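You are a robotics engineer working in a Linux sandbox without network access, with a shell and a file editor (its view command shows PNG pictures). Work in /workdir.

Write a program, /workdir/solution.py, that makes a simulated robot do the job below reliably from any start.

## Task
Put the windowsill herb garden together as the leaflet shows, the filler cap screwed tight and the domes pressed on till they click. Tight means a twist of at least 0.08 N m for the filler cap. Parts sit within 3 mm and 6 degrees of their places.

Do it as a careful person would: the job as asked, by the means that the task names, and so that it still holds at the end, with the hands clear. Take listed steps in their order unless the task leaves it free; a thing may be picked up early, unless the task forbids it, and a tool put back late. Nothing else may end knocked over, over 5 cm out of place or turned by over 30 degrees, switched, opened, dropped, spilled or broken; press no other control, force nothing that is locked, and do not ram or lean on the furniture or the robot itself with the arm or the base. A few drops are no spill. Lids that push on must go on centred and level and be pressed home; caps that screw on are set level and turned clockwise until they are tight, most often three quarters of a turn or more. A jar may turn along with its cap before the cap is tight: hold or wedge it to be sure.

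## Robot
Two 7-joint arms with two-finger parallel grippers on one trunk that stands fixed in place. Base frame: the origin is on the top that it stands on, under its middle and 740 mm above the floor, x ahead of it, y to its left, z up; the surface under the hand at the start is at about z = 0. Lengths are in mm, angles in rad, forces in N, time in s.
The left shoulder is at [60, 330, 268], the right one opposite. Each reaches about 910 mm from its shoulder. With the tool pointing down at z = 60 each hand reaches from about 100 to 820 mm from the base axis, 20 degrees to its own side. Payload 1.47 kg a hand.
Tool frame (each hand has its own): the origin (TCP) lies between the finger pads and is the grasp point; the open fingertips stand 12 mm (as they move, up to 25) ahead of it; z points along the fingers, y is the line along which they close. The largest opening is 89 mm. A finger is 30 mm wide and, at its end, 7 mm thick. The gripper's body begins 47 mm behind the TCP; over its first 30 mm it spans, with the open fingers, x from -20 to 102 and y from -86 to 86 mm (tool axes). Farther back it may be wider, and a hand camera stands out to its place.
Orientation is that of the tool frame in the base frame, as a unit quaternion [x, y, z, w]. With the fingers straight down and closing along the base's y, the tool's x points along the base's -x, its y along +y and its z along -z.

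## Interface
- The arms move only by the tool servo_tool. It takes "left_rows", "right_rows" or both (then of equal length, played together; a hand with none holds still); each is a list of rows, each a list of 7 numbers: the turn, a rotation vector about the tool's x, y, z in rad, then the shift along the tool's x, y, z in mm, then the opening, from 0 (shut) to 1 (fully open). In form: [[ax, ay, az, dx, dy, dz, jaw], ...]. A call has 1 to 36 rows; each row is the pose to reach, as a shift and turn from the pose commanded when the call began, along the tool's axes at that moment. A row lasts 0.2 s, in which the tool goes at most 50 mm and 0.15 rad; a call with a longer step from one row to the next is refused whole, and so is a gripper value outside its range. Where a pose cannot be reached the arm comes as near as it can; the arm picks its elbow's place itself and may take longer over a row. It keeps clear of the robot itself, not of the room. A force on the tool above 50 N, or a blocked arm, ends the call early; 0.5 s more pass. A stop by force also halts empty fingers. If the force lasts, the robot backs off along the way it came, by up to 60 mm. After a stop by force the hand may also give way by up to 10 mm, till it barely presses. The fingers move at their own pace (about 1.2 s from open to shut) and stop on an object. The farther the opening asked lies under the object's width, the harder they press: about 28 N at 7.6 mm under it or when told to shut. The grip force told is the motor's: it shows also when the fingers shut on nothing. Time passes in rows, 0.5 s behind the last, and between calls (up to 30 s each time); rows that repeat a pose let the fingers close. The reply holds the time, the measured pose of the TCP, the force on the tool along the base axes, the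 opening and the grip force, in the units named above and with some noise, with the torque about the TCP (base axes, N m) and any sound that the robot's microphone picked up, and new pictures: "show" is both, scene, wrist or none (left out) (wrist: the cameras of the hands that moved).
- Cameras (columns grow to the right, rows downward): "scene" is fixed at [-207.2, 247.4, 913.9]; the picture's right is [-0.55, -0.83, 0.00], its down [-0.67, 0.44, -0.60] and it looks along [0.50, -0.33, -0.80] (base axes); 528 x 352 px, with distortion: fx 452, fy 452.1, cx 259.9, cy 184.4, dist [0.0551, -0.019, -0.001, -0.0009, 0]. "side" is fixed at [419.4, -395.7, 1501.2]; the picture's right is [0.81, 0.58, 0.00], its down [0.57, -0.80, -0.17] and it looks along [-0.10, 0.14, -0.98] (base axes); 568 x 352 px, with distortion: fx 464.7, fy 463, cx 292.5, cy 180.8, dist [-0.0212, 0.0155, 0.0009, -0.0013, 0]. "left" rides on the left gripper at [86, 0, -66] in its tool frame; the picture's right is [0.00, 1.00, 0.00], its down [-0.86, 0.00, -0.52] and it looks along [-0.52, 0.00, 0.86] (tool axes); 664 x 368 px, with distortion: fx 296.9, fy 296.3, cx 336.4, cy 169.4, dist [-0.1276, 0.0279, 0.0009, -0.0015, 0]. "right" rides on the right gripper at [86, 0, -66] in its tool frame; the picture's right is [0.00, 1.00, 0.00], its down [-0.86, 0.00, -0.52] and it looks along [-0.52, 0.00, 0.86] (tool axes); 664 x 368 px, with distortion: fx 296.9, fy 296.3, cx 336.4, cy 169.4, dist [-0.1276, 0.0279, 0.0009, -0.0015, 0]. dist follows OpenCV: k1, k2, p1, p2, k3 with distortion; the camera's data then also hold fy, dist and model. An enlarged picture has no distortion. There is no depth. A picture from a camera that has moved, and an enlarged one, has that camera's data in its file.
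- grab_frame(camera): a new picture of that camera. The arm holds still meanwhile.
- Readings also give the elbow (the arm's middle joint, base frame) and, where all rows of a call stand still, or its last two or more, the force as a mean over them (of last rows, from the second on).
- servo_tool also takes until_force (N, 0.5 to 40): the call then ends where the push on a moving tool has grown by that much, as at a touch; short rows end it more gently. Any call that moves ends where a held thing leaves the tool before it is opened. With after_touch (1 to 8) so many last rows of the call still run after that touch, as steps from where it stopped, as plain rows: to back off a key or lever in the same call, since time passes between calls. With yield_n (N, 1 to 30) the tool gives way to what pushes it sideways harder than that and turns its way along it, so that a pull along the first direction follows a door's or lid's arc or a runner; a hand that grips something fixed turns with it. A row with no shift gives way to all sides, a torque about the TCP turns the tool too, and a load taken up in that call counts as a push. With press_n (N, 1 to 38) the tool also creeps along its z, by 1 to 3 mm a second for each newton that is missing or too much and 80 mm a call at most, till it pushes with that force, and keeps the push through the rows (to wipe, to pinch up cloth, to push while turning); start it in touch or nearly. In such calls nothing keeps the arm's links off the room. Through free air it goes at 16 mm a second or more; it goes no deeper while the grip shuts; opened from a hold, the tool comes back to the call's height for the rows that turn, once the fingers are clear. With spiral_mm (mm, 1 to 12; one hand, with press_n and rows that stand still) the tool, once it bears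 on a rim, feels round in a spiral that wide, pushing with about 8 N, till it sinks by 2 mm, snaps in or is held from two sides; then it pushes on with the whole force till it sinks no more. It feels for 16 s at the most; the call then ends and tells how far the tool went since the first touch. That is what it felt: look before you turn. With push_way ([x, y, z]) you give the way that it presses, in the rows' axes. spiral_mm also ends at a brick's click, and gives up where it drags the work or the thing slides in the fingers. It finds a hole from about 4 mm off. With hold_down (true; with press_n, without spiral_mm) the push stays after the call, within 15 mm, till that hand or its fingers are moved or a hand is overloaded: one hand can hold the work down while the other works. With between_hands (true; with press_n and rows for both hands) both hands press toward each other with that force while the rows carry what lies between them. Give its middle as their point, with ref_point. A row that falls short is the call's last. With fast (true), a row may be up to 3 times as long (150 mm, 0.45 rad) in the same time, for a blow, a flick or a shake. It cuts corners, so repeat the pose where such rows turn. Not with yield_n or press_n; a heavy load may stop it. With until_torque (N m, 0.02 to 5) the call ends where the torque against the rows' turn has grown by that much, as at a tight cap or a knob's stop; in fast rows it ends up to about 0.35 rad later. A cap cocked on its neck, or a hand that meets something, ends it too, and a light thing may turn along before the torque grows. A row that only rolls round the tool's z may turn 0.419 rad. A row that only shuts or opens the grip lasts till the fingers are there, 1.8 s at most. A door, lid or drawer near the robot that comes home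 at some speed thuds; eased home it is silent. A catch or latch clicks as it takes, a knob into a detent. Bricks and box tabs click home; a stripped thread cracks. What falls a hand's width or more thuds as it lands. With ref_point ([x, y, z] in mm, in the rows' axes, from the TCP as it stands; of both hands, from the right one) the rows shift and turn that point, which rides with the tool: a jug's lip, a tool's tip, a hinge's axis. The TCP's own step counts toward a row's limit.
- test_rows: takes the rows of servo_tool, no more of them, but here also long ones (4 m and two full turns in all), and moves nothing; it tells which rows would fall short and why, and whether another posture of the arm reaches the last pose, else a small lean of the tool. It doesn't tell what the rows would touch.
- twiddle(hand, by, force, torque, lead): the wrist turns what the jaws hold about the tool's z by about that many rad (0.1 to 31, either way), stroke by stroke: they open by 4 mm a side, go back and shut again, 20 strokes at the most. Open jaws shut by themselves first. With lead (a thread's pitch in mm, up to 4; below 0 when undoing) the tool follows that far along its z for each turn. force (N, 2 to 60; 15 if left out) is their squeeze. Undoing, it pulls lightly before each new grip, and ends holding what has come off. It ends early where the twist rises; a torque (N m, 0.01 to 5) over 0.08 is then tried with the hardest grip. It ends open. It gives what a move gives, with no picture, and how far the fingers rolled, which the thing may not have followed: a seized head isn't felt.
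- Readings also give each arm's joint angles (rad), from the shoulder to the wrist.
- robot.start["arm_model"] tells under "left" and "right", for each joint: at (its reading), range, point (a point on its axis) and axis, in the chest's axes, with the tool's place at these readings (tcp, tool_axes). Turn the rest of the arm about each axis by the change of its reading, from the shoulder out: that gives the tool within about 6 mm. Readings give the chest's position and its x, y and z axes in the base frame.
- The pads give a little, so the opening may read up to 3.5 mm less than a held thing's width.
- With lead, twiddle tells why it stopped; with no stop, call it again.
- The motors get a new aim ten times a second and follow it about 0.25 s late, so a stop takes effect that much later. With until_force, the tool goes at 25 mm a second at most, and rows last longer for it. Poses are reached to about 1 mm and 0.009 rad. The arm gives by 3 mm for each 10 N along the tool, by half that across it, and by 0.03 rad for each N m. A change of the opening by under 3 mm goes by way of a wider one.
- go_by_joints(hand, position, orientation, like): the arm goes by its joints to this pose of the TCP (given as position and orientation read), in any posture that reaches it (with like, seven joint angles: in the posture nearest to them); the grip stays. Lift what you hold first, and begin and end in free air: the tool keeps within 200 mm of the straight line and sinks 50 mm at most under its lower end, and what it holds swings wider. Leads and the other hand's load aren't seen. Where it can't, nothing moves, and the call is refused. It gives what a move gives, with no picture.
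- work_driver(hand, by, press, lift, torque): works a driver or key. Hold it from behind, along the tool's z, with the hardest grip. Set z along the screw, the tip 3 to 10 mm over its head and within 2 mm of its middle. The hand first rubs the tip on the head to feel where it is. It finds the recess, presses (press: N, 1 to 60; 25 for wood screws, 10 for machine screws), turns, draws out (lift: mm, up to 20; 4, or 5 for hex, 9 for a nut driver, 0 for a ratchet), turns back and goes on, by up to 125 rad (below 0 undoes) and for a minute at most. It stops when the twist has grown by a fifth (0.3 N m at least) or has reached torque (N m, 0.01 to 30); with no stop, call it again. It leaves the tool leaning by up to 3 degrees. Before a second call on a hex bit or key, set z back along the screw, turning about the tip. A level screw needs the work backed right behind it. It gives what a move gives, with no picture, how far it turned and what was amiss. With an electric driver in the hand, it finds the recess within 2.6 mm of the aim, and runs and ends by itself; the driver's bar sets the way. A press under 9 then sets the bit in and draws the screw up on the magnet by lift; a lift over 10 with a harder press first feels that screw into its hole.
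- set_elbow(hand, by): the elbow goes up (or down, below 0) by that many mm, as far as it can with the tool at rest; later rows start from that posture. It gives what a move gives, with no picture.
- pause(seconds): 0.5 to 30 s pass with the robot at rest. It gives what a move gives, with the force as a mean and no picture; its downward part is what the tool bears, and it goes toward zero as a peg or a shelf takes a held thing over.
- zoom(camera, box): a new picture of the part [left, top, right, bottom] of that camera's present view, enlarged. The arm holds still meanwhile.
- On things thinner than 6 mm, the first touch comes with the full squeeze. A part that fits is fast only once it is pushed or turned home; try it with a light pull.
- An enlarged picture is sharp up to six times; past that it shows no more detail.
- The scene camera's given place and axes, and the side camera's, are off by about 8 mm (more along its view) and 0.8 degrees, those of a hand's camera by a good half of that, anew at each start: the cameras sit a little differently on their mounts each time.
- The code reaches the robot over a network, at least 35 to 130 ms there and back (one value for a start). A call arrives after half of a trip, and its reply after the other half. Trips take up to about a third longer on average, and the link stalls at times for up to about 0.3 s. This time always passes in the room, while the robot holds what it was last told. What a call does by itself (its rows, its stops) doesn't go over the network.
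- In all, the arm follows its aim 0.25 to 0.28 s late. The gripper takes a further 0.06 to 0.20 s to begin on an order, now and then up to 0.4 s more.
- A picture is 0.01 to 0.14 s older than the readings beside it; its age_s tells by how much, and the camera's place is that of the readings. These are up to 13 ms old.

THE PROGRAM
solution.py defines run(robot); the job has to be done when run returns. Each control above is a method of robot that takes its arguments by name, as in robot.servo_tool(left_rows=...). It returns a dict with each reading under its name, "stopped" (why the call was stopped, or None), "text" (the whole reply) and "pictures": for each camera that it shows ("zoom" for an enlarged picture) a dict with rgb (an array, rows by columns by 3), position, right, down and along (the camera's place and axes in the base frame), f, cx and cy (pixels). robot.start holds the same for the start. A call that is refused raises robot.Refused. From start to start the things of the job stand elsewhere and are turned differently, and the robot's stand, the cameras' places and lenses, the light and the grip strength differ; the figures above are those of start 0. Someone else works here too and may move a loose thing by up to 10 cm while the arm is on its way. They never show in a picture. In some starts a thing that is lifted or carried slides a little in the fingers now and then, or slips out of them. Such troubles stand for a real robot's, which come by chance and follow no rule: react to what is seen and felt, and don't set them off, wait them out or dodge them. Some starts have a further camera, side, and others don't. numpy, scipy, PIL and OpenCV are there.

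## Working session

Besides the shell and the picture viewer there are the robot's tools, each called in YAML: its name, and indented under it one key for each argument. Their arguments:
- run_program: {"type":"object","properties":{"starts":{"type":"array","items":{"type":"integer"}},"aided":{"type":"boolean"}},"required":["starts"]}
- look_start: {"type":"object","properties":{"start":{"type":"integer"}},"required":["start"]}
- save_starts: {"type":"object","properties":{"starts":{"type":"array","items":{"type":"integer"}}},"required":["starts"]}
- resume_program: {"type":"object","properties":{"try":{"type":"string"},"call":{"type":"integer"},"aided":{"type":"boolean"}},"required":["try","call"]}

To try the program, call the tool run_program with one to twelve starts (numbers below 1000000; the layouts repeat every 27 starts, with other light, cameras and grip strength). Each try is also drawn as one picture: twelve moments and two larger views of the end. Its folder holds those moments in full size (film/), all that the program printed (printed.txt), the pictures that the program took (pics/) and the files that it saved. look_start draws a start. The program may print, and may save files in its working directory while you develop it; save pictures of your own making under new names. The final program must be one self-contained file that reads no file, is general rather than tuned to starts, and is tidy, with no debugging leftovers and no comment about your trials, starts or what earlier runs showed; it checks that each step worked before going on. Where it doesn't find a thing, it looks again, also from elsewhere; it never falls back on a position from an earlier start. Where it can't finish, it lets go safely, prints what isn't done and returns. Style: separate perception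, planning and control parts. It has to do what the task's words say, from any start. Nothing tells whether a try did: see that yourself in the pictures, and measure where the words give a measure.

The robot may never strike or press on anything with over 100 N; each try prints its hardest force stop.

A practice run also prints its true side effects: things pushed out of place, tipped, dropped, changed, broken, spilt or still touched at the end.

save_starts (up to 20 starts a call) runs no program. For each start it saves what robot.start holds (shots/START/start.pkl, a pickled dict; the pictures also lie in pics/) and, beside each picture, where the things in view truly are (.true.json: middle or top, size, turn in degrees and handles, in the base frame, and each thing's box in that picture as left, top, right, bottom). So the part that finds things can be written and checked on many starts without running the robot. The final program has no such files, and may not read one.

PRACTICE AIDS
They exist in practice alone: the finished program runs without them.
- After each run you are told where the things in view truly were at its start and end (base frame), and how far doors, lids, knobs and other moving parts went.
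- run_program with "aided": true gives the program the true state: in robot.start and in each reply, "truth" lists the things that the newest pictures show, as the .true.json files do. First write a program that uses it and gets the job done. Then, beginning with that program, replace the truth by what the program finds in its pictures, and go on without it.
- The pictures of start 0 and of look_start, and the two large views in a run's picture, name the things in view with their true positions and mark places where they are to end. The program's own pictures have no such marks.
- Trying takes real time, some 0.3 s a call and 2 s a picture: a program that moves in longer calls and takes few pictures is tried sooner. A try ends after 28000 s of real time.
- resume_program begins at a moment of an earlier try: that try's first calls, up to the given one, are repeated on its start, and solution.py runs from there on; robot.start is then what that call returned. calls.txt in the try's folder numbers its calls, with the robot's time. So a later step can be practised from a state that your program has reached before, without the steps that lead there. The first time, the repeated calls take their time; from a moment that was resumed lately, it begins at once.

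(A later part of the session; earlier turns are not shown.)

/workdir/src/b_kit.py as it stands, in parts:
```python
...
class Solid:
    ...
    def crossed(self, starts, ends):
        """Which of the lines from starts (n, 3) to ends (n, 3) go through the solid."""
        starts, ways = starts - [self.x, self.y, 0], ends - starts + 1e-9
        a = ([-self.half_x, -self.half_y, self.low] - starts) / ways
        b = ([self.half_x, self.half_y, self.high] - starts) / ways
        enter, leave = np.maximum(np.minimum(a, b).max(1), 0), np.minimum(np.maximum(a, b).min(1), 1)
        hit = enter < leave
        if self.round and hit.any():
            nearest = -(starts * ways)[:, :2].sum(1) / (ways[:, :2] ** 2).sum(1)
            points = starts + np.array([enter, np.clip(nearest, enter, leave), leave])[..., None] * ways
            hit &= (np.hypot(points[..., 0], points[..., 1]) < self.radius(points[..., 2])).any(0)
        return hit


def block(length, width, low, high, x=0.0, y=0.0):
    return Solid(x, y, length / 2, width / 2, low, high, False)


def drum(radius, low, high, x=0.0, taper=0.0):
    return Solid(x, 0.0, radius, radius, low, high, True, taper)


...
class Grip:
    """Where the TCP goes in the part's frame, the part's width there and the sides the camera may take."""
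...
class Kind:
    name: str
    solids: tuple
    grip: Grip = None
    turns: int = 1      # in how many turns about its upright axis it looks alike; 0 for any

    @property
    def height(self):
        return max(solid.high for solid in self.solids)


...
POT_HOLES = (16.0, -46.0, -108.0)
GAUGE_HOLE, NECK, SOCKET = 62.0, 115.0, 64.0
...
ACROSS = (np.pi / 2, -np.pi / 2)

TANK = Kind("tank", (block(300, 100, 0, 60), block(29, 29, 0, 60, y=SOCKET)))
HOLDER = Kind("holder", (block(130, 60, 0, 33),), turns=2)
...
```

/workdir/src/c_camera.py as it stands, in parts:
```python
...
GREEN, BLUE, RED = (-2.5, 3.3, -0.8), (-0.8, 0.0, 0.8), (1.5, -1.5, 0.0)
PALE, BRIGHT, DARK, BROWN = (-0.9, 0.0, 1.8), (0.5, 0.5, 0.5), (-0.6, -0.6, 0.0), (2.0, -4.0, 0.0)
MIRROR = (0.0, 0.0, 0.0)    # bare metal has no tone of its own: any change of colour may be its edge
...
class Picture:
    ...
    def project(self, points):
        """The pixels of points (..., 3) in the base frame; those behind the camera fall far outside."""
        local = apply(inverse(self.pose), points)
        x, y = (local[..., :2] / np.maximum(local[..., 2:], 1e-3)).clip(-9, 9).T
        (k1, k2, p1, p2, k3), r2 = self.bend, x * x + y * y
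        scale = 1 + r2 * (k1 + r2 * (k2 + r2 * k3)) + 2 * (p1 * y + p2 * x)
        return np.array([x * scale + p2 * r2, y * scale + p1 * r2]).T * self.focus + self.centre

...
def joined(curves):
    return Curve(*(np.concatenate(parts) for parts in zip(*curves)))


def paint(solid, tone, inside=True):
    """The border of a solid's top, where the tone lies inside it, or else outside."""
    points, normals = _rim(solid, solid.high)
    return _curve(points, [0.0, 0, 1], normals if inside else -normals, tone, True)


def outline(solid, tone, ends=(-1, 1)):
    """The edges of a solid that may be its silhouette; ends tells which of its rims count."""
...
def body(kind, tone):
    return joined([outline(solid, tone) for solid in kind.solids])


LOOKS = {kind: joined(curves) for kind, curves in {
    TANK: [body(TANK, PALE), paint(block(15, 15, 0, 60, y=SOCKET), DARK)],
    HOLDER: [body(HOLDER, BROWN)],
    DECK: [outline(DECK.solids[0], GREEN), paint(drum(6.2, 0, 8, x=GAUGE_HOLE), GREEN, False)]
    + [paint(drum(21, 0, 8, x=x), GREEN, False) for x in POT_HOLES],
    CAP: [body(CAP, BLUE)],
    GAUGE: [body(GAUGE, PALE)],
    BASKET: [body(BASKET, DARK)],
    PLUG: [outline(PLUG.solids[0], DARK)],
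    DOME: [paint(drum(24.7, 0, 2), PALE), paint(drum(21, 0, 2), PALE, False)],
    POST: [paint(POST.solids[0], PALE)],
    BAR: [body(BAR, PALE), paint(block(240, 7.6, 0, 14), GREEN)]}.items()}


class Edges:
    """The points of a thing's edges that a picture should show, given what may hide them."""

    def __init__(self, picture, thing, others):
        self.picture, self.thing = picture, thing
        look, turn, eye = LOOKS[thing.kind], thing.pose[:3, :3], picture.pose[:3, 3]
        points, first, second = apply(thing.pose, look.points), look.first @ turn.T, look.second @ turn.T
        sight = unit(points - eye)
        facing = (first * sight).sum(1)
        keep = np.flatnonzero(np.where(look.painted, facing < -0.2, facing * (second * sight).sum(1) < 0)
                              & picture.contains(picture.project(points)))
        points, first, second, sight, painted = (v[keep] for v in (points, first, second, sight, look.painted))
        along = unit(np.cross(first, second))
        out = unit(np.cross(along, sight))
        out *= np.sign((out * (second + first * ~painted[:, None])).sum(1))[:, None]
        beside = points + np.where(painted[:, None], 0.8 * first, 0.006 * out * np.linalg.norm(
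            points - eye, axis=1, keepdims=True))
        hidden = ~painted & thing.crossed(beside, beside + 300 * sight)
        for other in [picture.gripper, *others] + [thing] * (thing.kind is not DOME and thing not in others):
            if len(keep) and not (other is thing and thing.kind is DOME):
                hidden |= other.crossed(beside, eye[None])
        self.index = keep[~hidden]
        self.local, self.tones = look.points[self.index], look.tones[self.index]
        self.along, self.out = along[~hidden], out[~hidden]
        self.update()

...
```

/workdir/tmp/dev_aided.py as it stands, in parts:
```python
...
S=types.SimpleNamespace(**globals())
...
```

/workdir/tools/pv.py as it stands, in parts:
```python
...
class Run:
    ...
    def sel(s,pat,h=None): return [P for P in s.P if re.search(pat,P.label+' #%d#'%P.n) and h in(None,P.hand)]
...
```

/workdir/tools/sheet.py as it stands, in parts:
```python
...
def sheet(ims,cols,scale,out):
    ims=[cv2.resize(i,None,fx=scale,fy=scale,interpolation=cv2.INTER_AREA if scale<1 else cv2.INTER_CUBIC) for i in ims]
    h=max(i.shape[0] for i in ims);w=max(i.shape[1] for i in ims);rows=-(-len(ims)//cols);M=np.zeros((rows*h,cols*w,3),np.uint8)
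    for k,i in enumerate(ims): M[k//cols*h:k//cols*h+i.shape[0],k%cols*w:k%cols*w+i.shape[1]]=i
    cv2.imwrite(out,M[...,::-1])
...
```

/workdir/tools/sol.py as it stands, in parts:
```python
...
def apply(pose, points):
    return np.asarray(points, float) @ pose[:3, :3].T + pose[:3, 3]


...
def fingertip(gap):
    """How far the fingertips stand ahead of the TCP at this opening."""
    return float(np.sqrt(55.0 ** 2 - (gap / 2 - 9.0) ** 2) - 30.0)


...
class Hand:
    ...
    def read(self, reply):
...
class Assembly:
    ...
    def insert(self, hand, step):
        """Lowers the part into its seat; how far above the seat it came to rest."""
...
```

```bash
cd /workdir && cat src/g_control.py src/h_job.py; cat tmp/dev_aided.py
```

```text
# ======================================================================================
# Control: one hand
# ======================================================================================

MOST_ROWS = 36


class Hand:
    """Moves one arm and keeps its latest readings."""

    def __init__(self, robot, name, room):
        self.robot, self.name, self.room = robot, name, room
        self.opening = OPEN_HAND
        self.load = None    # the part in the fingers; its pose in the tool's frame is in_tool
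        self.in_tool = None
        self.read(robot.start)

    def read(self, reply):
        name = self.name
        self.pose = make_pose(reply[name + "_position"], Rotation.from_quat(reply[name + "_orientation"]).as_matrix())
        self.force = np.array(reply[name + "_force"])
        self.torque = np.array(reply[name + "_torque"])
        self.gap = reply[name + "_finger_gap"]
        self.text = reply.get("text", "")
        self.stopped = reply.get("stopped")
        self.room.joints[name] = np.array(reply[name + "_joint angles"])
        return reply

    @property
    def joints(self):
        return self.room.joints[self.name]

    def balls(self):
        if self.load is None:
            return hand_balls(self.opening)
        return np.vstack([hand_balls(self.load.kind.grip.width), carried_balls(self.load.kind, self.in_tool)])

    def play(self, twists, **options):
        rows = [[*map(float, twist), self.opening / OPEN_HAND] for twist in twists]
        self.read(self.robot.servo_tool(**{self.name + "_rows": rows}, show="none", **options))

    def move(self, goal, step=40.0, **options):
        """Goes straight to a pose. The rows count from the measured pose, so a repeat corrects the rest."""
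        twist = twist_of(inverse(self.pose) @ goal)
        count = int(max(np.linalg.norm(twist[3:]) / step, np.linalg.norm(twist[:3]) / 0.14)) + 1
        count = min(count, MOST_ROWS - 1)
        self.play([twist * min(row / count, 1) for row in range(1, count + 2)], **options)

    def error(self, goal):
        """How far the hand is from a pose, in mm at 100 mm from the TCP."""
        twist = twist_of(inverse(self.pose) @ goal)
        return max(np.linalg.norm(twist[3:]), 100 * np.linalg.norm(twist[:3]))

    def settle(self, goal, within=0.4, **options):
        for _ in range(4):
            if self.error(goal) > within:
                self.move(goal, **options)
                if self.stopped:
                    break

    def set_opening(self, opening):
        if abs(opening - self.opening) > 0.5:
            self.opening = opening
            self.play([np.zeros(6)])

    def _by_joints(self, posture):
        pose = forward(self.name, posture)
        try:
            self.read(self.robot.go_by_joints(
                hand=self.name, position=pose[:3, 3].tolist(), like=posture.tolist(),
                orientation=Rotation.from_matrix(pose[:3, :3]).as_quat().tolist()))
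        except self.robot.Refused:
            return False
        return True

    def _leg(self, posture):
        """Goes by the joints as far as the robot will, and a short rest of the way in a straight line."""
        line = joint_line(self.joints, posture, 0.15)
        reached = len(line) - 1
        while reached > 0 and not self._by_joints(line[reached]):
            reached -= 1
        if self.stopped or reached == len(line) - 1:
            return not self.stopped
        goal = forward(self.name, posture)
        way = track(self.name, self.joints, goal)
        if (way is not None and np.abs(way[-1] - posture).max() < 0.4
                and self.room.gap(self.name, way, self.balls(), [self.load]).min() > 5):
            self.move(goal)
            if self.error(goal) < 8:
                return True
        self.room.refused[self.name] += [line[reached + 1], posture]
        return False

    def travel(self, goal):
        """Goes to a posture by a free way; False if there is none or the robot doesn't take it."""
        self.stopped = None
        for seed in range(3):
            way = route(self.room, self.name, goal, self.balls(), [self.load], seed)
            if way and all(self._leg(posture) for posture in short_legs(self.name, self.joints, way)):
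                return True
            if self.stopped:
                break
        return False

    def look(self):
        return Picture(self.name, self.robot.grab_frame(camera=self.name)["pictures"][self.name], self.gap)


# ======================================================================================
# Control: the job
# ======================================================================================

class Assembly:
    """Works through the leaflet's steps and checks each of them."""

    def __init__(self, robot):
        self.robot = robot
        self.room = Room()
        self.eyes = Eyes(self.room)
        self.hands = {name: Hand(robot, name, self.room) for name in HANDS}

    @property
    def tank(self):
        return self.room.of_kind(TANK)[0]

    # Getting about

    def park(self, hand):
        rest = rest_posture(hand.name)
        if np.abs(self.room.joints[hand.name] - rest).max() > 0.3 and not hand.travel(rest):
            raise Setback(f"the {hand.name} arm can't get out of the way")

    def go(self, hand, posture):
        self.park(self.hands[HANDS[1 - HANDS.index(hand.name)]])
        arrived = hand.travel(posture)
        self.check_hold(hand)
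        if not arrived:
            raise Setback(f"the {hand.name} arm finds no way")

    def look_from(self, hand, poses):
        """A picture from the best of these poses; None if none of them can be reached."""
        options = stances(self.room.at_rest(), hand.name, poses, hand.balls(), least_gap=15)
        if not options:
            return None
        now = self.room.joints[hand.name]
        self.go(hand, min(options, key=lambda stance: stance.cost + 0.5 * np.abs(stance.joints - now).max()).joints)
        return hand.look()

    def survey(self):
        pictures = []
        for hand in self.hands.values():
            hand.set_opening(OPEN_HAND)
            pictures += [self.look_from(hand, [pose]) for pose in survey_poses(hand.name)]
        self.eyes.take_stock([picture for picture in pictures if picture])

    # Taking a part

    def check_hold(self, hand):
        if hand.load and abs(hand.gap - hand.load.kind.grip.width) > 6:
            name, hand.load = hand.load.kind.name, None
            raise Setback(f"the {name} isn't in the fingers")

    def pick(self, hand, thing, stance):
        kind = thing.kind
        grip, planned = inverse(thing.pose) @ stance.pose, thing.pose
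        hand.set_opening(kind.grip.opening)
        self.go(hand, stance.hover)
        above = kind.height - grip[2, 3] + fingertip(kind.grip.opening) + 12
        for _ in range(2):
            self.eyes.locate(thing, hand.look())
            if distance(thing.pose, planned) > 10:
                raise Setback(f"the {kind.name} has been moved")
            hand.settle(backed(thing.pose @ grip, above), within=0.8)
        goal = thing.pose @ grip
        hand.move(goal, step=5, until_force=5)
        if hand.stopped:
            raise Setback(f"the fingers met something on their way to the {kind.name}")
        hand.settle(goal, until_force=5)
        hand.set_opening(SHUT_HAND)
        hand.load, hand.in_tool = thing, inverse(hand.pose) @ thing.pose
        hand.in_tool[1, 3] -= apply(hand.in_tool, kind.grip.point)[1]
        self.check_hold(hand)
        hand.move(backed(hand.pose, 35), step=12)
        self.check_hold(hand)
        hand.move(backed(goal, HOVER))
        self.check_hold(hand)

    # Putting it in

    def aim(self, hand, seat):
        """Looks at the garden and at the part in the fingers; the tool pose that seats the part."""
        picture = hand.look()
        self.eyes.locate_garden(picture, hand.load)
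        hand.in_tool = self.eyes.held(hand.load, hand.in_tool, picture)
        return nearest_like(hand.load.kind, self.tank.pose @ seat, hand.in_tool, hand.pose)

    def let_go(self, hand):
        thing, hand.load = hand.load, None
        thing.pose = hand.pose @ hand.in_tool
        hand.set_opening(thing.kind.grip.opening if thing.kind is DECK else thing.kind.grip.width + RELEASE)

    def withdraw(self, hand):
        hand.move(backed(hand.pose, 30), step=12)
        hand.move(backed(hand.pose, HOVER - 30))

    def insert(self, hand, step):
        """Lowers the part into its seat; how far above the seat it came to rest."""
        goal = self.aim(hand, step.seat)
        hand.move(raised(goal, step.depth + 18))
        self.check_hold(hand)
        goal = self.aim(hand, step.seat)
        hand.settle(raised(goal, step.depth + 4), within=0.3)
        self.check_hold(hand)
        hand.move(raised(goal, -3), step=2, until_force=3)
        return goal

    def put_in(self, hand, step):
        kind, thing = step.kind, hand.load
        goal = self.insert(hand, step)

        def short():
            return hand.pose[2, 3] - goal[2, 3]

        if short() > (8 if kind is CAP else 4):
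            hand.play([np.zeros(6)] * 4, press_n=8, spiral_mm=3)
        if kind is DOME:
            hand.play([np.zeros(6)] * 8, press_n=10)
        if short() > (8 if kind is CAP else 4):
            raise Setback(f"the {kind.name} doesn't go in")
        if kind is CAP:
            self.screw_tight(hand)
        self.let_go(hand)
        self.withdraw(hand)
        thing.seat = step.seat
        self.eyes.check_seated(thing, hand.look())

    def screw_tight(self, hand):
        under = [hand.load, self.tank, *self.room.of_kind(DECK)]
        back, on = free_roll(self.room, hand.name, hand_balls(CAP.grip.width + 20), under)
        back, turned = max(back, on - 1.9), 0.0
        self.robot.note("window", back, on)
        stroke, start = on, hand.pose
        while turned < 16:
            hand.read(self.robot.twiddle(hand=hand.name, by=float(stroke), force=20, torque=0.15, lead=3))
            hand.opening = hand.gap
            self.robot.note("roll now", twist_of(inverse(start) @ hand.pose)[2])
            turned += stroke
            if "rose" in hand.text:
                return
            goal = start @ twist_pose([0, 0, back, 0, 0, start[2, 3] - hand.pose[2, 3]])
            hand.move(goal)
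            hand.settle(goal)
            stroke = on - back
        raise Setback("the filler cap doesn't get tight")

    def set_down(self, hand, spot):
        goal = nearest_like(hand.load.kind, spot, hand.in_tool, hand.pose)
        hand.move(raised(goal, 12))
        self.check_hold(hand)
        hand.move(raised(goal, -4), step=2, until_force=3)
        thing = hand.load
        self.let_go(hand)
        self.withdraw(hand)
        thing.pose = flat_pose(*thing.pose[:2, 3], 0, yaw_of(thing.pose))

    def bring(self, hand, goal, under, stance=None):
        """Carries the part in the fingers to above its goal; False if no way leads there."""
        for _ in range(3):
            stance = stance or plan_put(self.room, hand.name, hand.load, hand.in_tool, goal, under)
            arrived = stance is not None and hand.travel(stance.hover)
            self.check_hold(hand)
            if arrived or stance is None:
                return arrived
            self.room.refused[hand.name].append(stance.hover)
            stance = None
        return False

    def put_away(self, hand):
        for spot in free_spots(self.room, hand.load)[:12]:
            if self.bring(hand, spot, []):
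                return self.set_down(hand, spot)
        raise Setback(f"there is no place for the {hand.load.kind.name}")

    def do(self, step):
        """Carries out one step, if need be by way of a free spot."""
        final = False
        while not final:
            carry, final = plan_step(self.room, step)
            hand = self.hands[carry.pick.hand]
            self.pick(hand, carry.thing, carry.pick)
            if not self.bring(hand, carry.goal, carry.under, carry.put):
                raise Setback(f"the {hand.name} arm finds no way with the {step.kind.name}")
            if final:
                self.put_in(hand, step)
            else:
                self.set_down(hand, carry.goal)

    def run(self):
        for hand in self.hands.values():
            hand.move(make_pose(np.clip(hand.pose[:3, 3], [-1e3, -1e3, 340], [430, 1e3, 1e3]), hand.pose[:3, :3]))
        self.survey()
        for step in STEPS:
            self.do(step)
        for hand in self.hands.values():
            self.park(hand)
import sys,time,os,traceback;sys.path.insert(0,'/workdir/tools')
from rec import Rec
import truth as TR, types
S=types.SimpleNamespace(**globals())
START=int(os.getcwd().split('start')[-1])
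class Eyes:
    def __init__(s,room): s.room=room
    def seen(s,kind): return [(TR.thing_of(S,t),t) for t in R.last.get('truth',[]) if TR.kinds(S).get(t['name'].split()[-1]) is kind]
    def take_stock(s,pics):
        r=TR.true_room(S,START%27);s.room.things=r.things;s.room.set_heights(r.heights);s.room.wall=r.wall
    def locate(s,thing,pic):
        others=[t for t in s.room.of_kind(thing.kind) if t is not thing]
        c=[(x,t) for x,t in s.seen(thing.kind) if all(distance(x.pose,o.pose)>15 for o in others)]
        if not c: R.note('NOT SEEN',thing.kind.name);return
        x,t=min(c,key=lambda x:distance(x[0].pose,thing.pose));d=distance(x.pose,thing.pose)
        if d>3 or t['tilt']>3: print('MOVED',thing.kind.name,round(d),t['centre'],'tilt',t['tilt'],'call',R.n)
        if t['tilt']>20: raise RuntimeError('lying')
        thing.pose=x.pose if thing.kind.turns else flat_pose(*x.pose[:3,3],yaw_of(thing.pose))
    def locate_garden(s,pic,load=None):
        tank=s.room.of_kind(TANK)[0]
        for x,t in s.seen(TANK):
            if distance(x.pose,tank.pose)>3: print('MOVED tank',round(distance(x.pose,tank.pose)),'call',R.n)
            tank.pose=x.pose
        for t in s.room.things:
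            if t.seat is not None: t.pose=tank.pose@t.seat
    def held(s,thing,in_tool,pic):
        h=A.hands[pic.hand];k=thing.kind;P=h.pose@in_tool
        mid=apply(P,[0,29.3 if k is BAR else 0,k.height/2]);c=s.seen(k)
        if not c: R.note('HELD NOT SEEN');return in_tool
        x,t=min(c,key=lambda x:np.linalg.norm(x[1]['centre']-mid));d=h.pose[:3,:3].T@(t['centre']-mid)
        R.note('   held',k.name,d.round(1),'tilt',t['tilt'])
        if np.linalg.norm(d)>2.5 or t['tilt']>2:
            print('SLID',k.name,d.round(1),'tilt',t['tilt'],'call',R.n)
            if t['tilt']<=2: in_tool=make_pose(d*[1,0,1])@in_tool
        return in_tool
    def check_seated(s,thing,pic):
        s.locate_garden(pic);c=s.seen(thing.kind)
        if not c: return
        x,t=min(c,key=lambda x:distance(x[0].pose,thing.pose));d=(inverse(thing.pose)@x.pose)[:3,3]
        R.note('   seated',thing.kind.name,d.round(1),'tilt',t['tilt'])
        if np.linalg.norm(d)>2.5 and thing.kind is not BAR or t['tilt']>4: print('BADSEAT',thing.kind.name,d.round(1),t['tilt'],'call',R.n)
def labelled(name):
    fn=getattr(Assembly,name)
    def f(self,*a):
        old=R.label;k=next((x.kind.name for x in a if hasattr(x,'kind')),'');R.label=name+' '+k;R.note('==',R.label)
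        try: return fn(self,*a)
        finally: R.label=old
    setattr(Assembly,name,f)
for n in('survey','pick','put_in','set_down'): labelled(n)
_do=Assembly.do
def overview(self,h,at):
    for d in([0,0],[60,60]):
        self.look_from(h,[view_pose([at[0]+d[0],at[1]+d[1],400],a) for a in np.arange(0,6.2,.52)])
        for t in R.last.get('truth',[]):
            x=TR.thing_of(S,t)
            if x is None: continue
            near=min(distance(x.pose,o.pose) for o in self.room.of_kind(x.kind))
            if (t['tilt']>5 or near>5) and not any(d): print('  odd',t['name'],t['centre'],'tilt',t['tilt'],t['foot_top_z'])
def do(self,step):
    for i in range(3):
        try: return _do(self,step)
        except Setback as e:
            print('SETBACK',e,'call',R.n,'t',R.last.get('time'));R.note('SETBACK',e);R.label='after setback'
            for h in self.hands.values():
                if np.abs(h.joints-rest_posture(h.name)).max()<.3: continue
                at=h.pose[:3,3].copy();h.look()
                if not h.load: h.set_opening(max(h.opening,60))
                if h.pose[2,3]<170: h.move(backed(h.pose,80))
                if h.load: self.put_away(h)
                elif 'fingers' in str(e):
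                    print('  lost at',at.round());overview(self,h,at)
                    for t in self.room.of_kind(step.kind):
                        if t.seat is None:
                            try: self.eyes.locate(t,None)
                            except RuntimeError: self.room.things.remove(t);return
        except RuntimeError: return
Assembly.do=do
def run(robot):
    global R,A
    R=Rec(robot);A=Assembly(R)
    try: A.run();print('done')
    except Exception as e: print('END',traceback.format_exc()[-300:])
```

```bash
cd /workdir && cat tools/rec.py tools/truth.py tools/pv.py tools/sheet.py build.py
```

```text
import pickle,time,os,glob,numpy as np,cv2
class Rec:
    """wraps the robot, logs all replies"""
    def __init__(s,robot):
        s._r=robot;s.Refused=robot.Refused;s.start=robot.start;s.label='';s.f=open('log.pkl','wb');s.last=robot.start;s.n=0
        s.txt=open('trace.txt','w');s._log('start',{},robot.start)
    def note(s,*a): print(*a,file=s.txt,flush=True)
    def _log(s,name,kw,r):
        d={k:v for k,v in r.items() if k not in('pictures','arm_model')}
        d['pictures']={c:{**p,'rgb':cv2.imencode('.png',p['rgb'])[1]} for c,p in (r.get('pictures') or {}).items() if c in('left','right','zoom')}
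        pickle.dump(dict(n=s.n,call=name,kw=kw,label=s.label,reply=d),s.f);s.f.flush()
        h=kw.get('hand') or kw.get('camera') or ('left' if 'left_rows' in kw else 'right')
        ex=[l[:150] for l in r.get('text','').split('\n') if l and not l.startswith(('left_','right_','chest','time','stops so')) and 'joints allow' not in l]
        o={k:v for k,v in kw.items() if k not in('hand','camera','left_rows','right_rows','show','position','orientation','like')}
        rows=kw.get(h+'_rows')
        if name=='grab_frame': s.note(s.n,'pic',h,s.label)
        elif h+'_position' in r: s.note(s.n,name[:5],h[0],r.get('time'),r[h+'_position'],'F',r[h+'_force'],'T',r[h+'_torque'],'gap',r[h+'_finger_gap'],('rows%d %s'%(len(rows),np.round(rows[-1],2).tolist())) if rows else 'dq%.2f'%abs(np.array(kw['like'])-r[h+'_joint angles']).max() if 'like' in kw else '',o or '',ex or '')
    def __getattr__(s,name):
        fn=getattr(s._r,name)
        def call(**kw):
            try: r=fn(**kw)
            except s.Refused as e:
                s.note('REFUSED',name,str(e)[:200],np.round(kw.get('position',0)),np.round(kw.get('like',0),2));raise
            s.n+=1;s.last=r;s._log(name,kw,r);return r
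        return call
def load(d):
    L=[];f=open(d+'/log.pkl','rb')
    while True:
        try: e=pickle.load(f)
        except EOFError: return L
        L.append(e)
def pic(e,h=None):
    P=e['reply']['pictures'];h=h or next(iter(P));p=dict(P[h]);p['rgb']=cv2.imdecode(p['rgb'],1);return h,p
import numpy as np
def kinds(S): return {'tank':S.TANK,'holder':S.HOLDER,'deck':S.DECK,'cap':S.CAP,'gauge':S.GAUGE,'basket':S.BASKET,'plug':S.PLUG,'dome':S.DOME,'post':S.POST,'bar':S.BAR}
def thing_of(S,t):
    n=t['name'].split()[-1];k=kinds(S).get(n)
    if k is None: return None
    a=np.radians(t['yaw']);c=np.array(t['centre'][:2],float);ly=np.array([-np.sin(a),np.cos(a)])
    if n=='tank': c-=14*ly
    if n=='bar': c-=29.3*ly
    if n=='holder': a+=np.pi/2
    return S.Thing(k,S.flat_pose(*c,t['foot_top_z'][0],a))
def true_room(S,s):
    from map import things
    T=things(s);room=S.Room();room.things=[x for x in(thing_of(S,t) for t in T) if x]
    if not room.of_kind(S.HOLDER):
        g,p=room.of_kind(S.GAUGE)[0].pose,room.of_kind(S.POST)[0].pose;d=p[:2,3]-g[:2,3]
        room.things.append(S.Thing(S.HOLDER,S.flat_pose(*(g[:2,3]+d/2),0,np.arctan2(d[1],d[0]))))
    d=room.of_kind(S.DECK)[0].pose[:2,3]
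    lf=[t['centre'] for t in T if 'leaflet' in t['name']];lf=lf[0] if lf else [d[0]+170,d[1]]
    C=S.cell_centres();H=np.zeros(S.MAP_SHAPE)
    m=(abs(C[...,1]-lf[1])<213)&(abs(C[...,0]-lf[0])<99);H[m]=np.minimum(270,(C[...,0][m]-lf[0]+99)*2.7+5)
    ymax=max(t.pose[1,3] for t in room.things);H[(C[...,1]>ymax+85)&(C[...,0]>150)]=150;H[(C[...,1]>ymax+150)&(C[...,0]>lf[0]-100)]=270
    room.set_heights(H);room.wall=max(480,max(t.pose[0,3] for t in room.things))+90
    room.joints={h:S.rest_posture(h) for h in S.HANDS}
    return room
"""offline perception helpers"""
import sys,pickle,os,re,glob;sys.path.insert(0,'/workdir/tools')
import rec,cv2,numpy as np,sol as S,truth as TR
from sheet import sheet
np.set_printoptions(precision=2,suppress=True,linewidth=200)
class Run:
    def __init__(s,name):
        s.name=name;s.start=int(name.split('start')[-1]);s.cams={h:S.Camera() for h in S.HANDS};s.P=[];gap={}
        for e in rec.load('/workdir/runs/'+name):
            r=e['reply']
            for h in S.HANDS:
                if h+'_finger_gap' in r: gap[h]=r[h+'_finger_gap']
            if e['call']=='grab_frame':
                h,p=rec.pic(e);P=S.Picture(s.cams[h],p,gap[h]);P.hand=h;P.n=e['n'];P.label=e['label'];P.truth=r.get('truth');P.gap=gap[h];s.P.append(P)
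        for h,c in s.cams.items():
            g=np.stack(np.meshgrid(np.arange(150,450,8.),np.arange(-300,300,8.)+S.SHOULDER[h][1],[0.]),-1).reshape(-1,3);v=[]
            for P in s.sel('survey',h):
                px=P.project(g);px=px[P.contains(px)&(px[:,1]<220)].astype(int);v.append(P.rgb[px[:,1],px[:,0]])
            c.table=np.median(np.vstack(v),0)
        f='/workdir/tmp/mount_%s.pkl'%name
        if os.path.exists(f):
            for h,e in pickle.load(open(f,'rb')).items(): s.cams[h].error=e
    def save(s): pickle.dump({h:c.error for h,c in s.cams.items()},open('/workdir/tmp/mount_%s.pkl'%s.name,'wb'))
    def sel(s,pat,h=None): return [P for P in s.P if re.search(pat,P.label+' #%d#'%P.n) and h in(None,P.hand)]
def true_things(P): return [x for x in(TR.thing_of(S,t) for t in P.truth) if x]
def overlay(P,things,others=None,k=2,box=None,marks=True):
    im=P.rgb;x0,y0=0,0
    if box is not None: x0,y0,x1,y1=[int(v) for v in box];x0=max(x0,0);y0=max(y0,0);im=im[y0:y1,x0:x1]
    im=cv2.resize(im,None,fx=k,fy=k,interpolation=cv2.INTER_CUBIC)
    for e in S.edges_of(things,[P],things if others is None else others) if marks else []:
        o,f=e.measure(2)
        for p,ok in zip(e.pixels,f&(abs(o)<1.2)):
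            cv2.circle(im,tuple((((p-[x0,y0]+.5)*k-.5)*16).astype(int).tolist()),16,(255,255,0) if ok else (255,0,255),-1,cv2.LINE_AA,4)
    return im
import sys,re;sys.path.insert(0,'/workdir/tools')
import rec,cv2,numpy as np
def sheet(ims,cols,scale,out):
    ims=[cv2.resize(i,None,fx=scale,fy=scale,interpolation=cv2.INTER_AREA if scale<1 else cv2.INTER_CUBIC) for i in ims]
    h=max(i.shape[0] for i in ims);w=max(i.shape[1] for i in ims);rows=-(-len(ims)//cols);M=np.zeros((rows*h,cols*w,3),np.uint8)
    for k,i in enumerate(ims): M[k//cols*h:k//cols*h+i.shape[0],k%cols*w:k%cols*w+i.shape[1]]=i
    cv2.imwrite(out,M[...,::-1])
def pics(d,pat=''):
    return [(e,)+rec.pic(e) for e in rec.load(d) if e['call'] in('grab_frame','zoom') and re.search(pat,e['label']+' #%d#'%e['n'])]
if __name__=='__main__':
    d,pat,cols,scale=sys.argv[1:5];P=pics('runs/'+d,pat)
    if len(sys.argv)>5: P=[P[int(i)] for i in sys.argv[5].split(',')]
    ims=[]
    for e,h,p in P:
        im=p['rgb'].copy();cv2.putText(im,'%d %s'%(e['n'],e['label']),(3,14),0,.5,(255,255,0),1);ims.append(im)
    sheet(ims,int(cols),float(scale),'tmp/a.png');print(len(ims))
import glob,sys
parts=sorted(glob.glob('/workdir/src/[a-z]_*.py'))
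s=''.join(open(p).read() for p in parts)
open('/workdir/tools/sol.py','w').write(s)
if len(sys.argv)>1 and sys.argv[1]!='final': s+='\n\n'+open(sys.argv[1]).read()
if len(sys.argv)>1: open('/workdir/solution.py','w').write(s)
print(len(s.split('\n')),'lines')
```

```bash
cd /workdir && python3 tools/sheet.py 011_start0 survey 3 0.75 && cat tmp/cal0.py && cat tmp/dims2.py | head -70
```

```text
10
import sys,time;sys.path.insert(0,'tools')
from pv import *
for name in sys.argv[1:]:
    R=Run(name);t0=time.time();room=TR.true_room(S,R.start%27);T=room.things
    for c in R.cams.values(): c.error=np.eye(4)
    pics=R.sel('survey')+R.sel('pick deck');use=[t for t in T if t.kind not in(S.POST,S.GAUGE)]
    U=[S.Unknown([.01,.01,.01,5,5,8],camera=c) for c in R.cams.values()]+[S.Unknown([0,0,.005*(t.kind.turns>0),.3,.3,0],[t]) for t in use]
    S.adjust(U,pics,T,(10,10,8,6,4,3,2,1.5));R.save()
    print(name,[(S.twist_of(c.error)*[57,57,57,1,1,1]) for c in R.cams.values()],' '.join('%s %.2f'%(t.kind.name[-4:],S.support([t],pics,T)[0]) for t in T),'%.1fs'%(time.time()-t0))
sheet([overlay(P,T,k=1.4) for P in pics[6:8]+pics[-2:]],2,1,'tmp/a.png')
import sys,time;sys.path.insert(0,'tools')
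from pv import *
from sol import *
def cone(r0,r1,lo,hi): return drum(r1,lo,hi,taper=r1-r0)
M={
TANK:(dict(L=300,W=100,H=60,L0=300,W0=100,z0=1,sw=32,sd=28,sy=64,sh=60,hole=14.7,hy=64),lambda p:[outline(block(p.L,p.W,0,p.H),PALE,(1,)),outline(block(p.L0,p.W0,p.z0,p.z0+1),PALE,(-1,)),outline(block(p.sw,p.sd,0,p.sh,y=p.sy),PALE),paint(block(p.hole,p.hole,0,p.sh,y=p.hy),DARK)]),
DECK:(dict(L=291,W=91,H=8,g=6.2,gx=62,r=21,x1=16,x2=-46,x3=-108),lambda p:[paint(block(p.L,p.W,0,p.H),GREEN),paint(drum(p.g,0,p.H,x=p.gx),GREEN,False)]+[paint(drum(p.r,0,p.H,x=x),GREEN,False) for x in(p.x1,p.x2,p.x3)]),
GAUGE:(dict(r0=4,z0=3,rs=6,rh=9,z1=46,z2=73,z3=77.5,z4=80.2,rt=6),lambda p:[outline(cone(p.r0,p.rs,0,p.z0),PALE,(-1,)),outline(drum(p.rs,p.z0,p.z1),PALE,(-1,)),outline(drum(p.rh,p.z1,p.z2),PALE,(-1,)),outline(drum(p.rh,p.z2,p.z3),RED,(1,)),outline(cone(p.rh,p.rt,p.z3,p.z4),RED,(1,))]),
BASKET:(dict(r0=17.2,r1=20.6,rf=25.8,z1=34,z2=44,rl=21,z3=49),lambda p:[outline(cone(p.r0,p.r1,0,p.z1),DARK,(-1,)),outline(drum(p.rf,p.z1,p.z2),DARK),outline(drum(p.rl,p.z2,p.z3),DARK,(1,))]),
POST:(dict(w=14,z0=2,z1=168,wt=10.5,zt=170,wb=10.5),lambda p:[outline(block(p.w,p.w,p.z0,p.z1),MIRROR),paint(block(p.wt,p.wt,0,p.zt),MIRROR)]),
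BAR:(dict(L=259,W=35.2,H=12.4,lo=3.3,sl=240,sw=7.6,sh=14,aw=24.4,a0=1.3,a1=11,c=24,cy=64,ch=26),lambda p:[outline(block(p.L,p.W,p.lo,p.H),PALE),paint(block(p.sl,p.sw,0,p.sh),GREEN),outline(block(p.aw,36,p.a0,p.a1,y=34),PALE),outline(block(p.c,p.c,0,p.ch,y=p.cy),PALE)])}
import types
def look(k,v): return joined(M[k][1](types.SimpleNamespace(**v)))
object.__setattr__(PLUG,'solids',(cone(13,16.8,0,53),drum(8,58,66)))
object.__setattr__(BASKET,'solids',(cone(17.2,20.6,0,34),drum(25.8,34,44),drum(21,44,49)))
object.__setattr__(BAR,'solids',(block(259,35,2,12.5),block(24,36,1.5,11,y=34),BAR.solids[2]))
object.__setattr__(GAUGE,'solids',(drum(6,2,46),drum(9,46,77.5),cone(9,6,77.5,80)))
object.__setattr__(TANK,'solids',(TANK.solids[0],block(32,28,0,60,y=64)));object.__setattr__(POST,'solids',(block(14,14,2,168),))
V={k:dict(M[k][0]) for k in M}
Rs=[Run(n) for n in sys.argv[1:]]
for R in Rs:
    R.inst={};room=TR.true_room(S,R.start%27)
    for P in R.P:
        if not P.truth or 'setback' in P.label: continue
        P.T=[]
        for t in P.truth:
            x=TR.thing_of(S,t)
            if x is None: continue
            held=np.linalg.norm(np.array(t['centre'])-P.tool[:3,3])<90 and P.label.startswith('put_in') and x.pose[2,3]>60 and abs(P.gap-(x.kind.grip.width if x.kind.grip else 0))<4
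            key=(t['name'],*t['centre'],P.n if held else 0);x,pl,_=R.inst.setdefault(key,(x,[],x.pose.copy()));P.T.append(x)
            if x.kind in M and t['tilt']<=1 and (x.kind is not PLUG or x.pose[2,3]<5 or held): pl.append(P)
for it in range(4):
    for k in M: LOOKS[k]=look(k,V[k])
    reach=(2.5,2);rows={k:[] for k in M}
    for R in Rs:
        E=[]
        for x,pl,p0 in R.inst.values():
            if not pl: continue
            x.pose=p0.copy();es=[e for e in(Edges(P,x,P.T) for P in pl) if len(e)>8]
            if not es: continue
            sp=np.array([1e-6,1e-6,.005 if x.kind.turns else 1e-6,.3,.3,.3*(x.pose[2,3]>6)+1e-6])
            for rr in reach:
                J=[];o=[]
                for e in es: e.update();a,f=e.measure(rr);J.append(np.einsum('nij,nj->ni',e.twist_rates(x.pose),e.normals)[f]*sp);o.append(a[f])
                J=np.vstack(J);o=np.concatenate(o);w=1/(1+o**2)/(1+len(o)/40);d=np.linalg.solve(J.T*w@J+np.eye(6),J.T*w@o-twist_of(inverse(p0)@x.pose)/sp)*sp;x.pose=x.pose@twist_pose(d)
            E+=es
        for c in R.cams.values():
            J=[];o=[]
            for e in E:
                if e.picture.camera is c: e.update();a,f=e.measure(reach[0]);J.append(-np.einsum('nij,nj->ni',e.twist_rates(e.picture.pose),e.normals)[f]);o.append(a[f])
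            J=np.vstack(J);o=np.concatenate(o);d=np.zeros(6)
            for _ in range(4): w=1/(1+((o-J@d)/.7)**2);d=np.linalg.solve(J.T*w@J,J.T*w@o)
        for e in E: e.update();rows[e.thing.kind].append((e,*e.measure(reach[1])))
    for k in M:
        base=LOOKS[k].points;D=[]
        for n in V[k]:
            l=look(k,{**V[k],n:V[k][n]+1e-4}).points;D.append((l-base)/1e-4 if l.shape==base.shape else 0*base)
        D=np.array(D);J=[];o=[];tot=0
        for e,a,f in rows[k]:
            J.append(np.einsum('pni,nij,nj->np',D[:,e.index]@e.thing.pose[:3,:3].T,e.rates,e.normals)[f]);o.append(a[f]);tot+=len(f)
        J=np.vstack(J);o=np.concatenate(o);d=np.zeros(len(D))
        for _ in range(5): w=1/(1+((o-J@d)/.6)**2);d=np.linalg.solve(J.T*w@J+5*np.eye(len(D)),J.T*w@o)
        for n,x in zip(V[k],d): V[k][n]+=x
        if it==3: print(k.name,'found %.2f mad %.2f'%(len(o)/tot,np.median(abs(o))),{n:round(float(x),2) for n,x in V[k].items()})
for R in Rs: print(R.name,[(S.twist_of(c.error)*[57,57,57,1,1,1]) for c in R.cams.values()])
```

View /workdir/tmp/a.png

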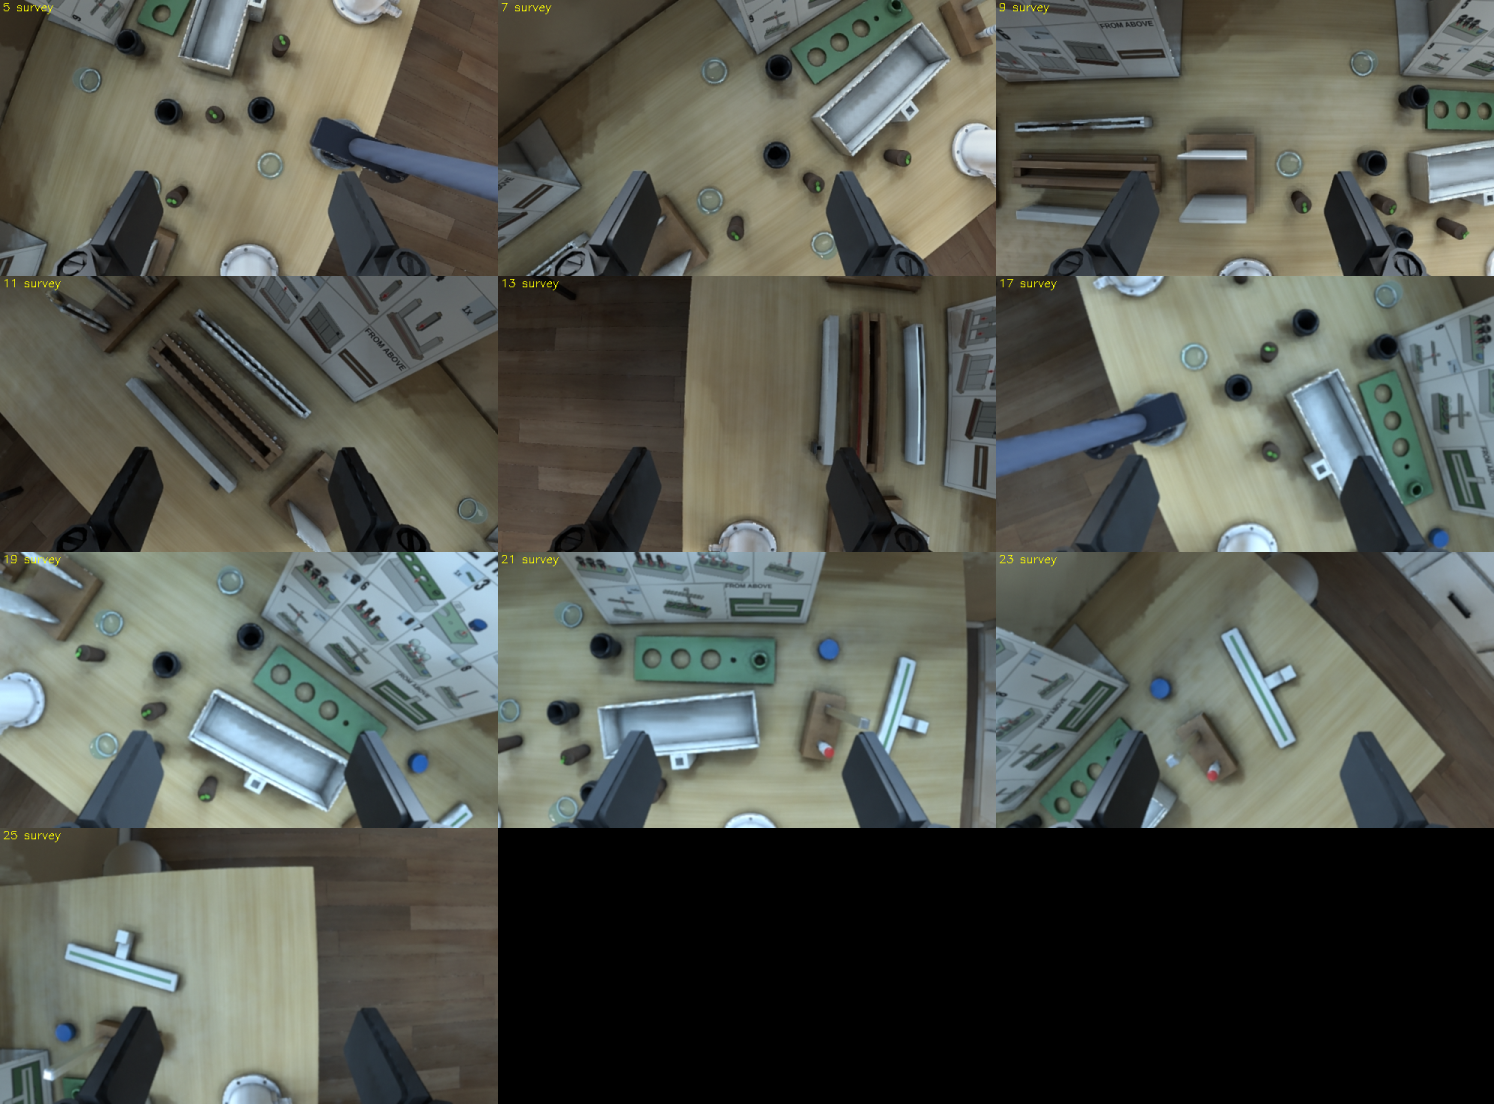

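```bash
cd /workdir && python3 - <<'E'
import re
p='src/b_kit.py';s=open(p).read()
a=s.index('TANK = Kind(');b=s.index('KIT = {')
s=s[:a]+'''TANK = Kind("tank", (block(300, 100, 0, 60), block(32, 28, 0, 60, y=SOCKET)))
HOLDER = Kind("holder", (block(130, 60, 0, 33),), turns=2)
DECK = Kind("deck", (block(291, 91, 0, 8), drum(15, 8, 20, x=NECK)),
            Grip((-15, 0, 25.5), 19.6, 55, ACROSS))
CAP = Kind("filler cap", (drum(19.4, 0.2, 15.5),), Grip((0, 0, 27.5), 38.6, 58), turns=0)
GAUGE = Kind("water gauge", (drum(6.1, 3.5, 46), drum(9, 46, 77.6), drum(5.8, 77.6, 80.4, taper=-3.2)),
             Grip((0, 0, 84), 17.8, 38), turns=0)
BASKET = Kind("basket", (drum(20.5, 0, 34, taper=3.3), drum(25.8, 34, 44), drum(21, 44, 49)),
              Grip((0, 0, 57.5), 50.8, 68), turns=0)
PLUG = Kind("plug", (drum(17.1, 0, 52.3, taper=3.8), drum(8, 58, 66)), Grip((0, 0, 69), 33.6, 52), turns=0)
DOME = Kind("dome", (drum(25, 0, 37),), Grip((0, 0, 30), 50.0, 68), turns=0, clear=True)
POST = Kind("lamp post", (block(14, 14, 2, 168), block(11.4, 11.4, 168, 170)),
            Grip((0, 0, 157), 14.1, 36), turns=4)
BAR = Kind("lamp bar", (block(259, 35.3, 3.4, 12.4), block(24.4, 36, 1.1, 11.1, y=34),
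                        block(24, 24, 0, 26, y=SOCKET)), Grip((0, SOCKET, 29), 24.2, 46, ACROSS))

'''+s[b:]
s=s.replace('''looks alike; 0 for any
''','''looks alike; 0 for any
    clear: bool = False     # it hides nothing
''')
s=s.replace("starts, ways = starts - [self.x, self.y, 0], ends - starts + 1e-9\n        a = ([-self.half_x, -self.half_y, self.low] - starts) / ways\n        b = ([self.half_x, self.half_y, self.high] - starts) / ways","starts, ways = starts - [self.x, self.y, 0], ends - starts + 1e-9\n        a = ([-self.half_x, -self.half_y, self.low] - starts) / ways\n        b = ([self.half_x, self.half_y, self.high] - starts) / ways")
open(p,'w').write(s)
p='src/c_camera.py';s=open(p).read()
a=s.index('LOOKS = {');b=s.index('class Edges')
s=s[:a]+'''LOOKS = {kind: joined(curves) for kind, curves in {
    TANK: [body(TANK, PALE), paint(block(14.7, 14.7, 0, 60, y=SOCKET), DARK)],
    HOLDER: [body(HOLDER, BROWN)],
    DECK: [paint(DECK.solids[0], GREEN), paint(drum(6.2, 0, 8, x=GAUGE_HOLE), GREEN, False)]
    + [paint(drum(21, 0, 8, x=x), GREEN, False) for x in POT_HOLES],
    CAP: [body(CAP, BLUE)],
    GAUGE: [outline(drum(6.1, 0, 3.5, taper=2.9), PALE, [-1]), outline(GAUGE.solids[0], PALE, [-1]),
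            outline(drum(9, 46, 73), PALE, [-1]), outline(drum(9, 73, 77.6), RED, [1]),
            outline(GAUGE.solids[2], RED, [1])],
    BASKET: [body(BASKET, DARK)],
    PLUG: [outline(PLUG.solids[0], DARK)],
    DOME: [paint(drum(26, 0, 4), PALE), paint(drum(22.2, 0, 4), PALE, False)],
    POST: [outline(POST.solids[0], MIRROR), paint(POST.solids[1], PALE)],
    BAR: [body(BAR, PALE), paint(block(240, 7.7, 0, 14.2), GREEN)]}.items()}


'''+s[b:]
s=s.replace('''        for other in [picture.gripper, *others] + [thing] * (thing.kind is not DOME and thing not in others):
            if len(keep) and not (other is thing and thing.kind is DOME):
''','''        for other in {picture.gripper, thing, *others}:
            if len(keep) and not other.kind.clear:
''')
open(p,'w').write(s)
E
python3 build.py; cat > tmp/fing0.py <<'E'
import sys;sys.path.insert(0,'tools')
from pv import *
ims=[]
for name,n in(('011_start0',25),('011_start2',21),('011_start3',9)):
    R=Run(name);P=min(R.sel('survey'),key=lambda P:abs(P.n-n));tip=S.fingertip(P.gap);k=3
    im=cv2.resize(np.clip((P.rgb/255.)**.55*255,0,255).astype(np.uint8),None,fx=k,fy=k,interpolation=cv2.INTER_CUBIC)
    for sd in(-1,1):
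        for x in(-15,15):
            for y in(0,7):
                for z in(0,20,40):
                    p=P.project(S.apply(P.tool,[[x,sd*(P.gap/2+y),tip-z]]))[0];cv2.circle(im,tuple(((p+.5)*k).astype(int).tolist()),2,(255,255*(y==0),0),-1)
    ims.append(im[190*k:,60*k:610*k]);print(P.gap,P.n)
sheet(ims,1,1,'tmp/a.png')
E
python3 tmp/fing0.py
```

```text
1330 lines
88.8 25
88.7 21
88.9 9
```

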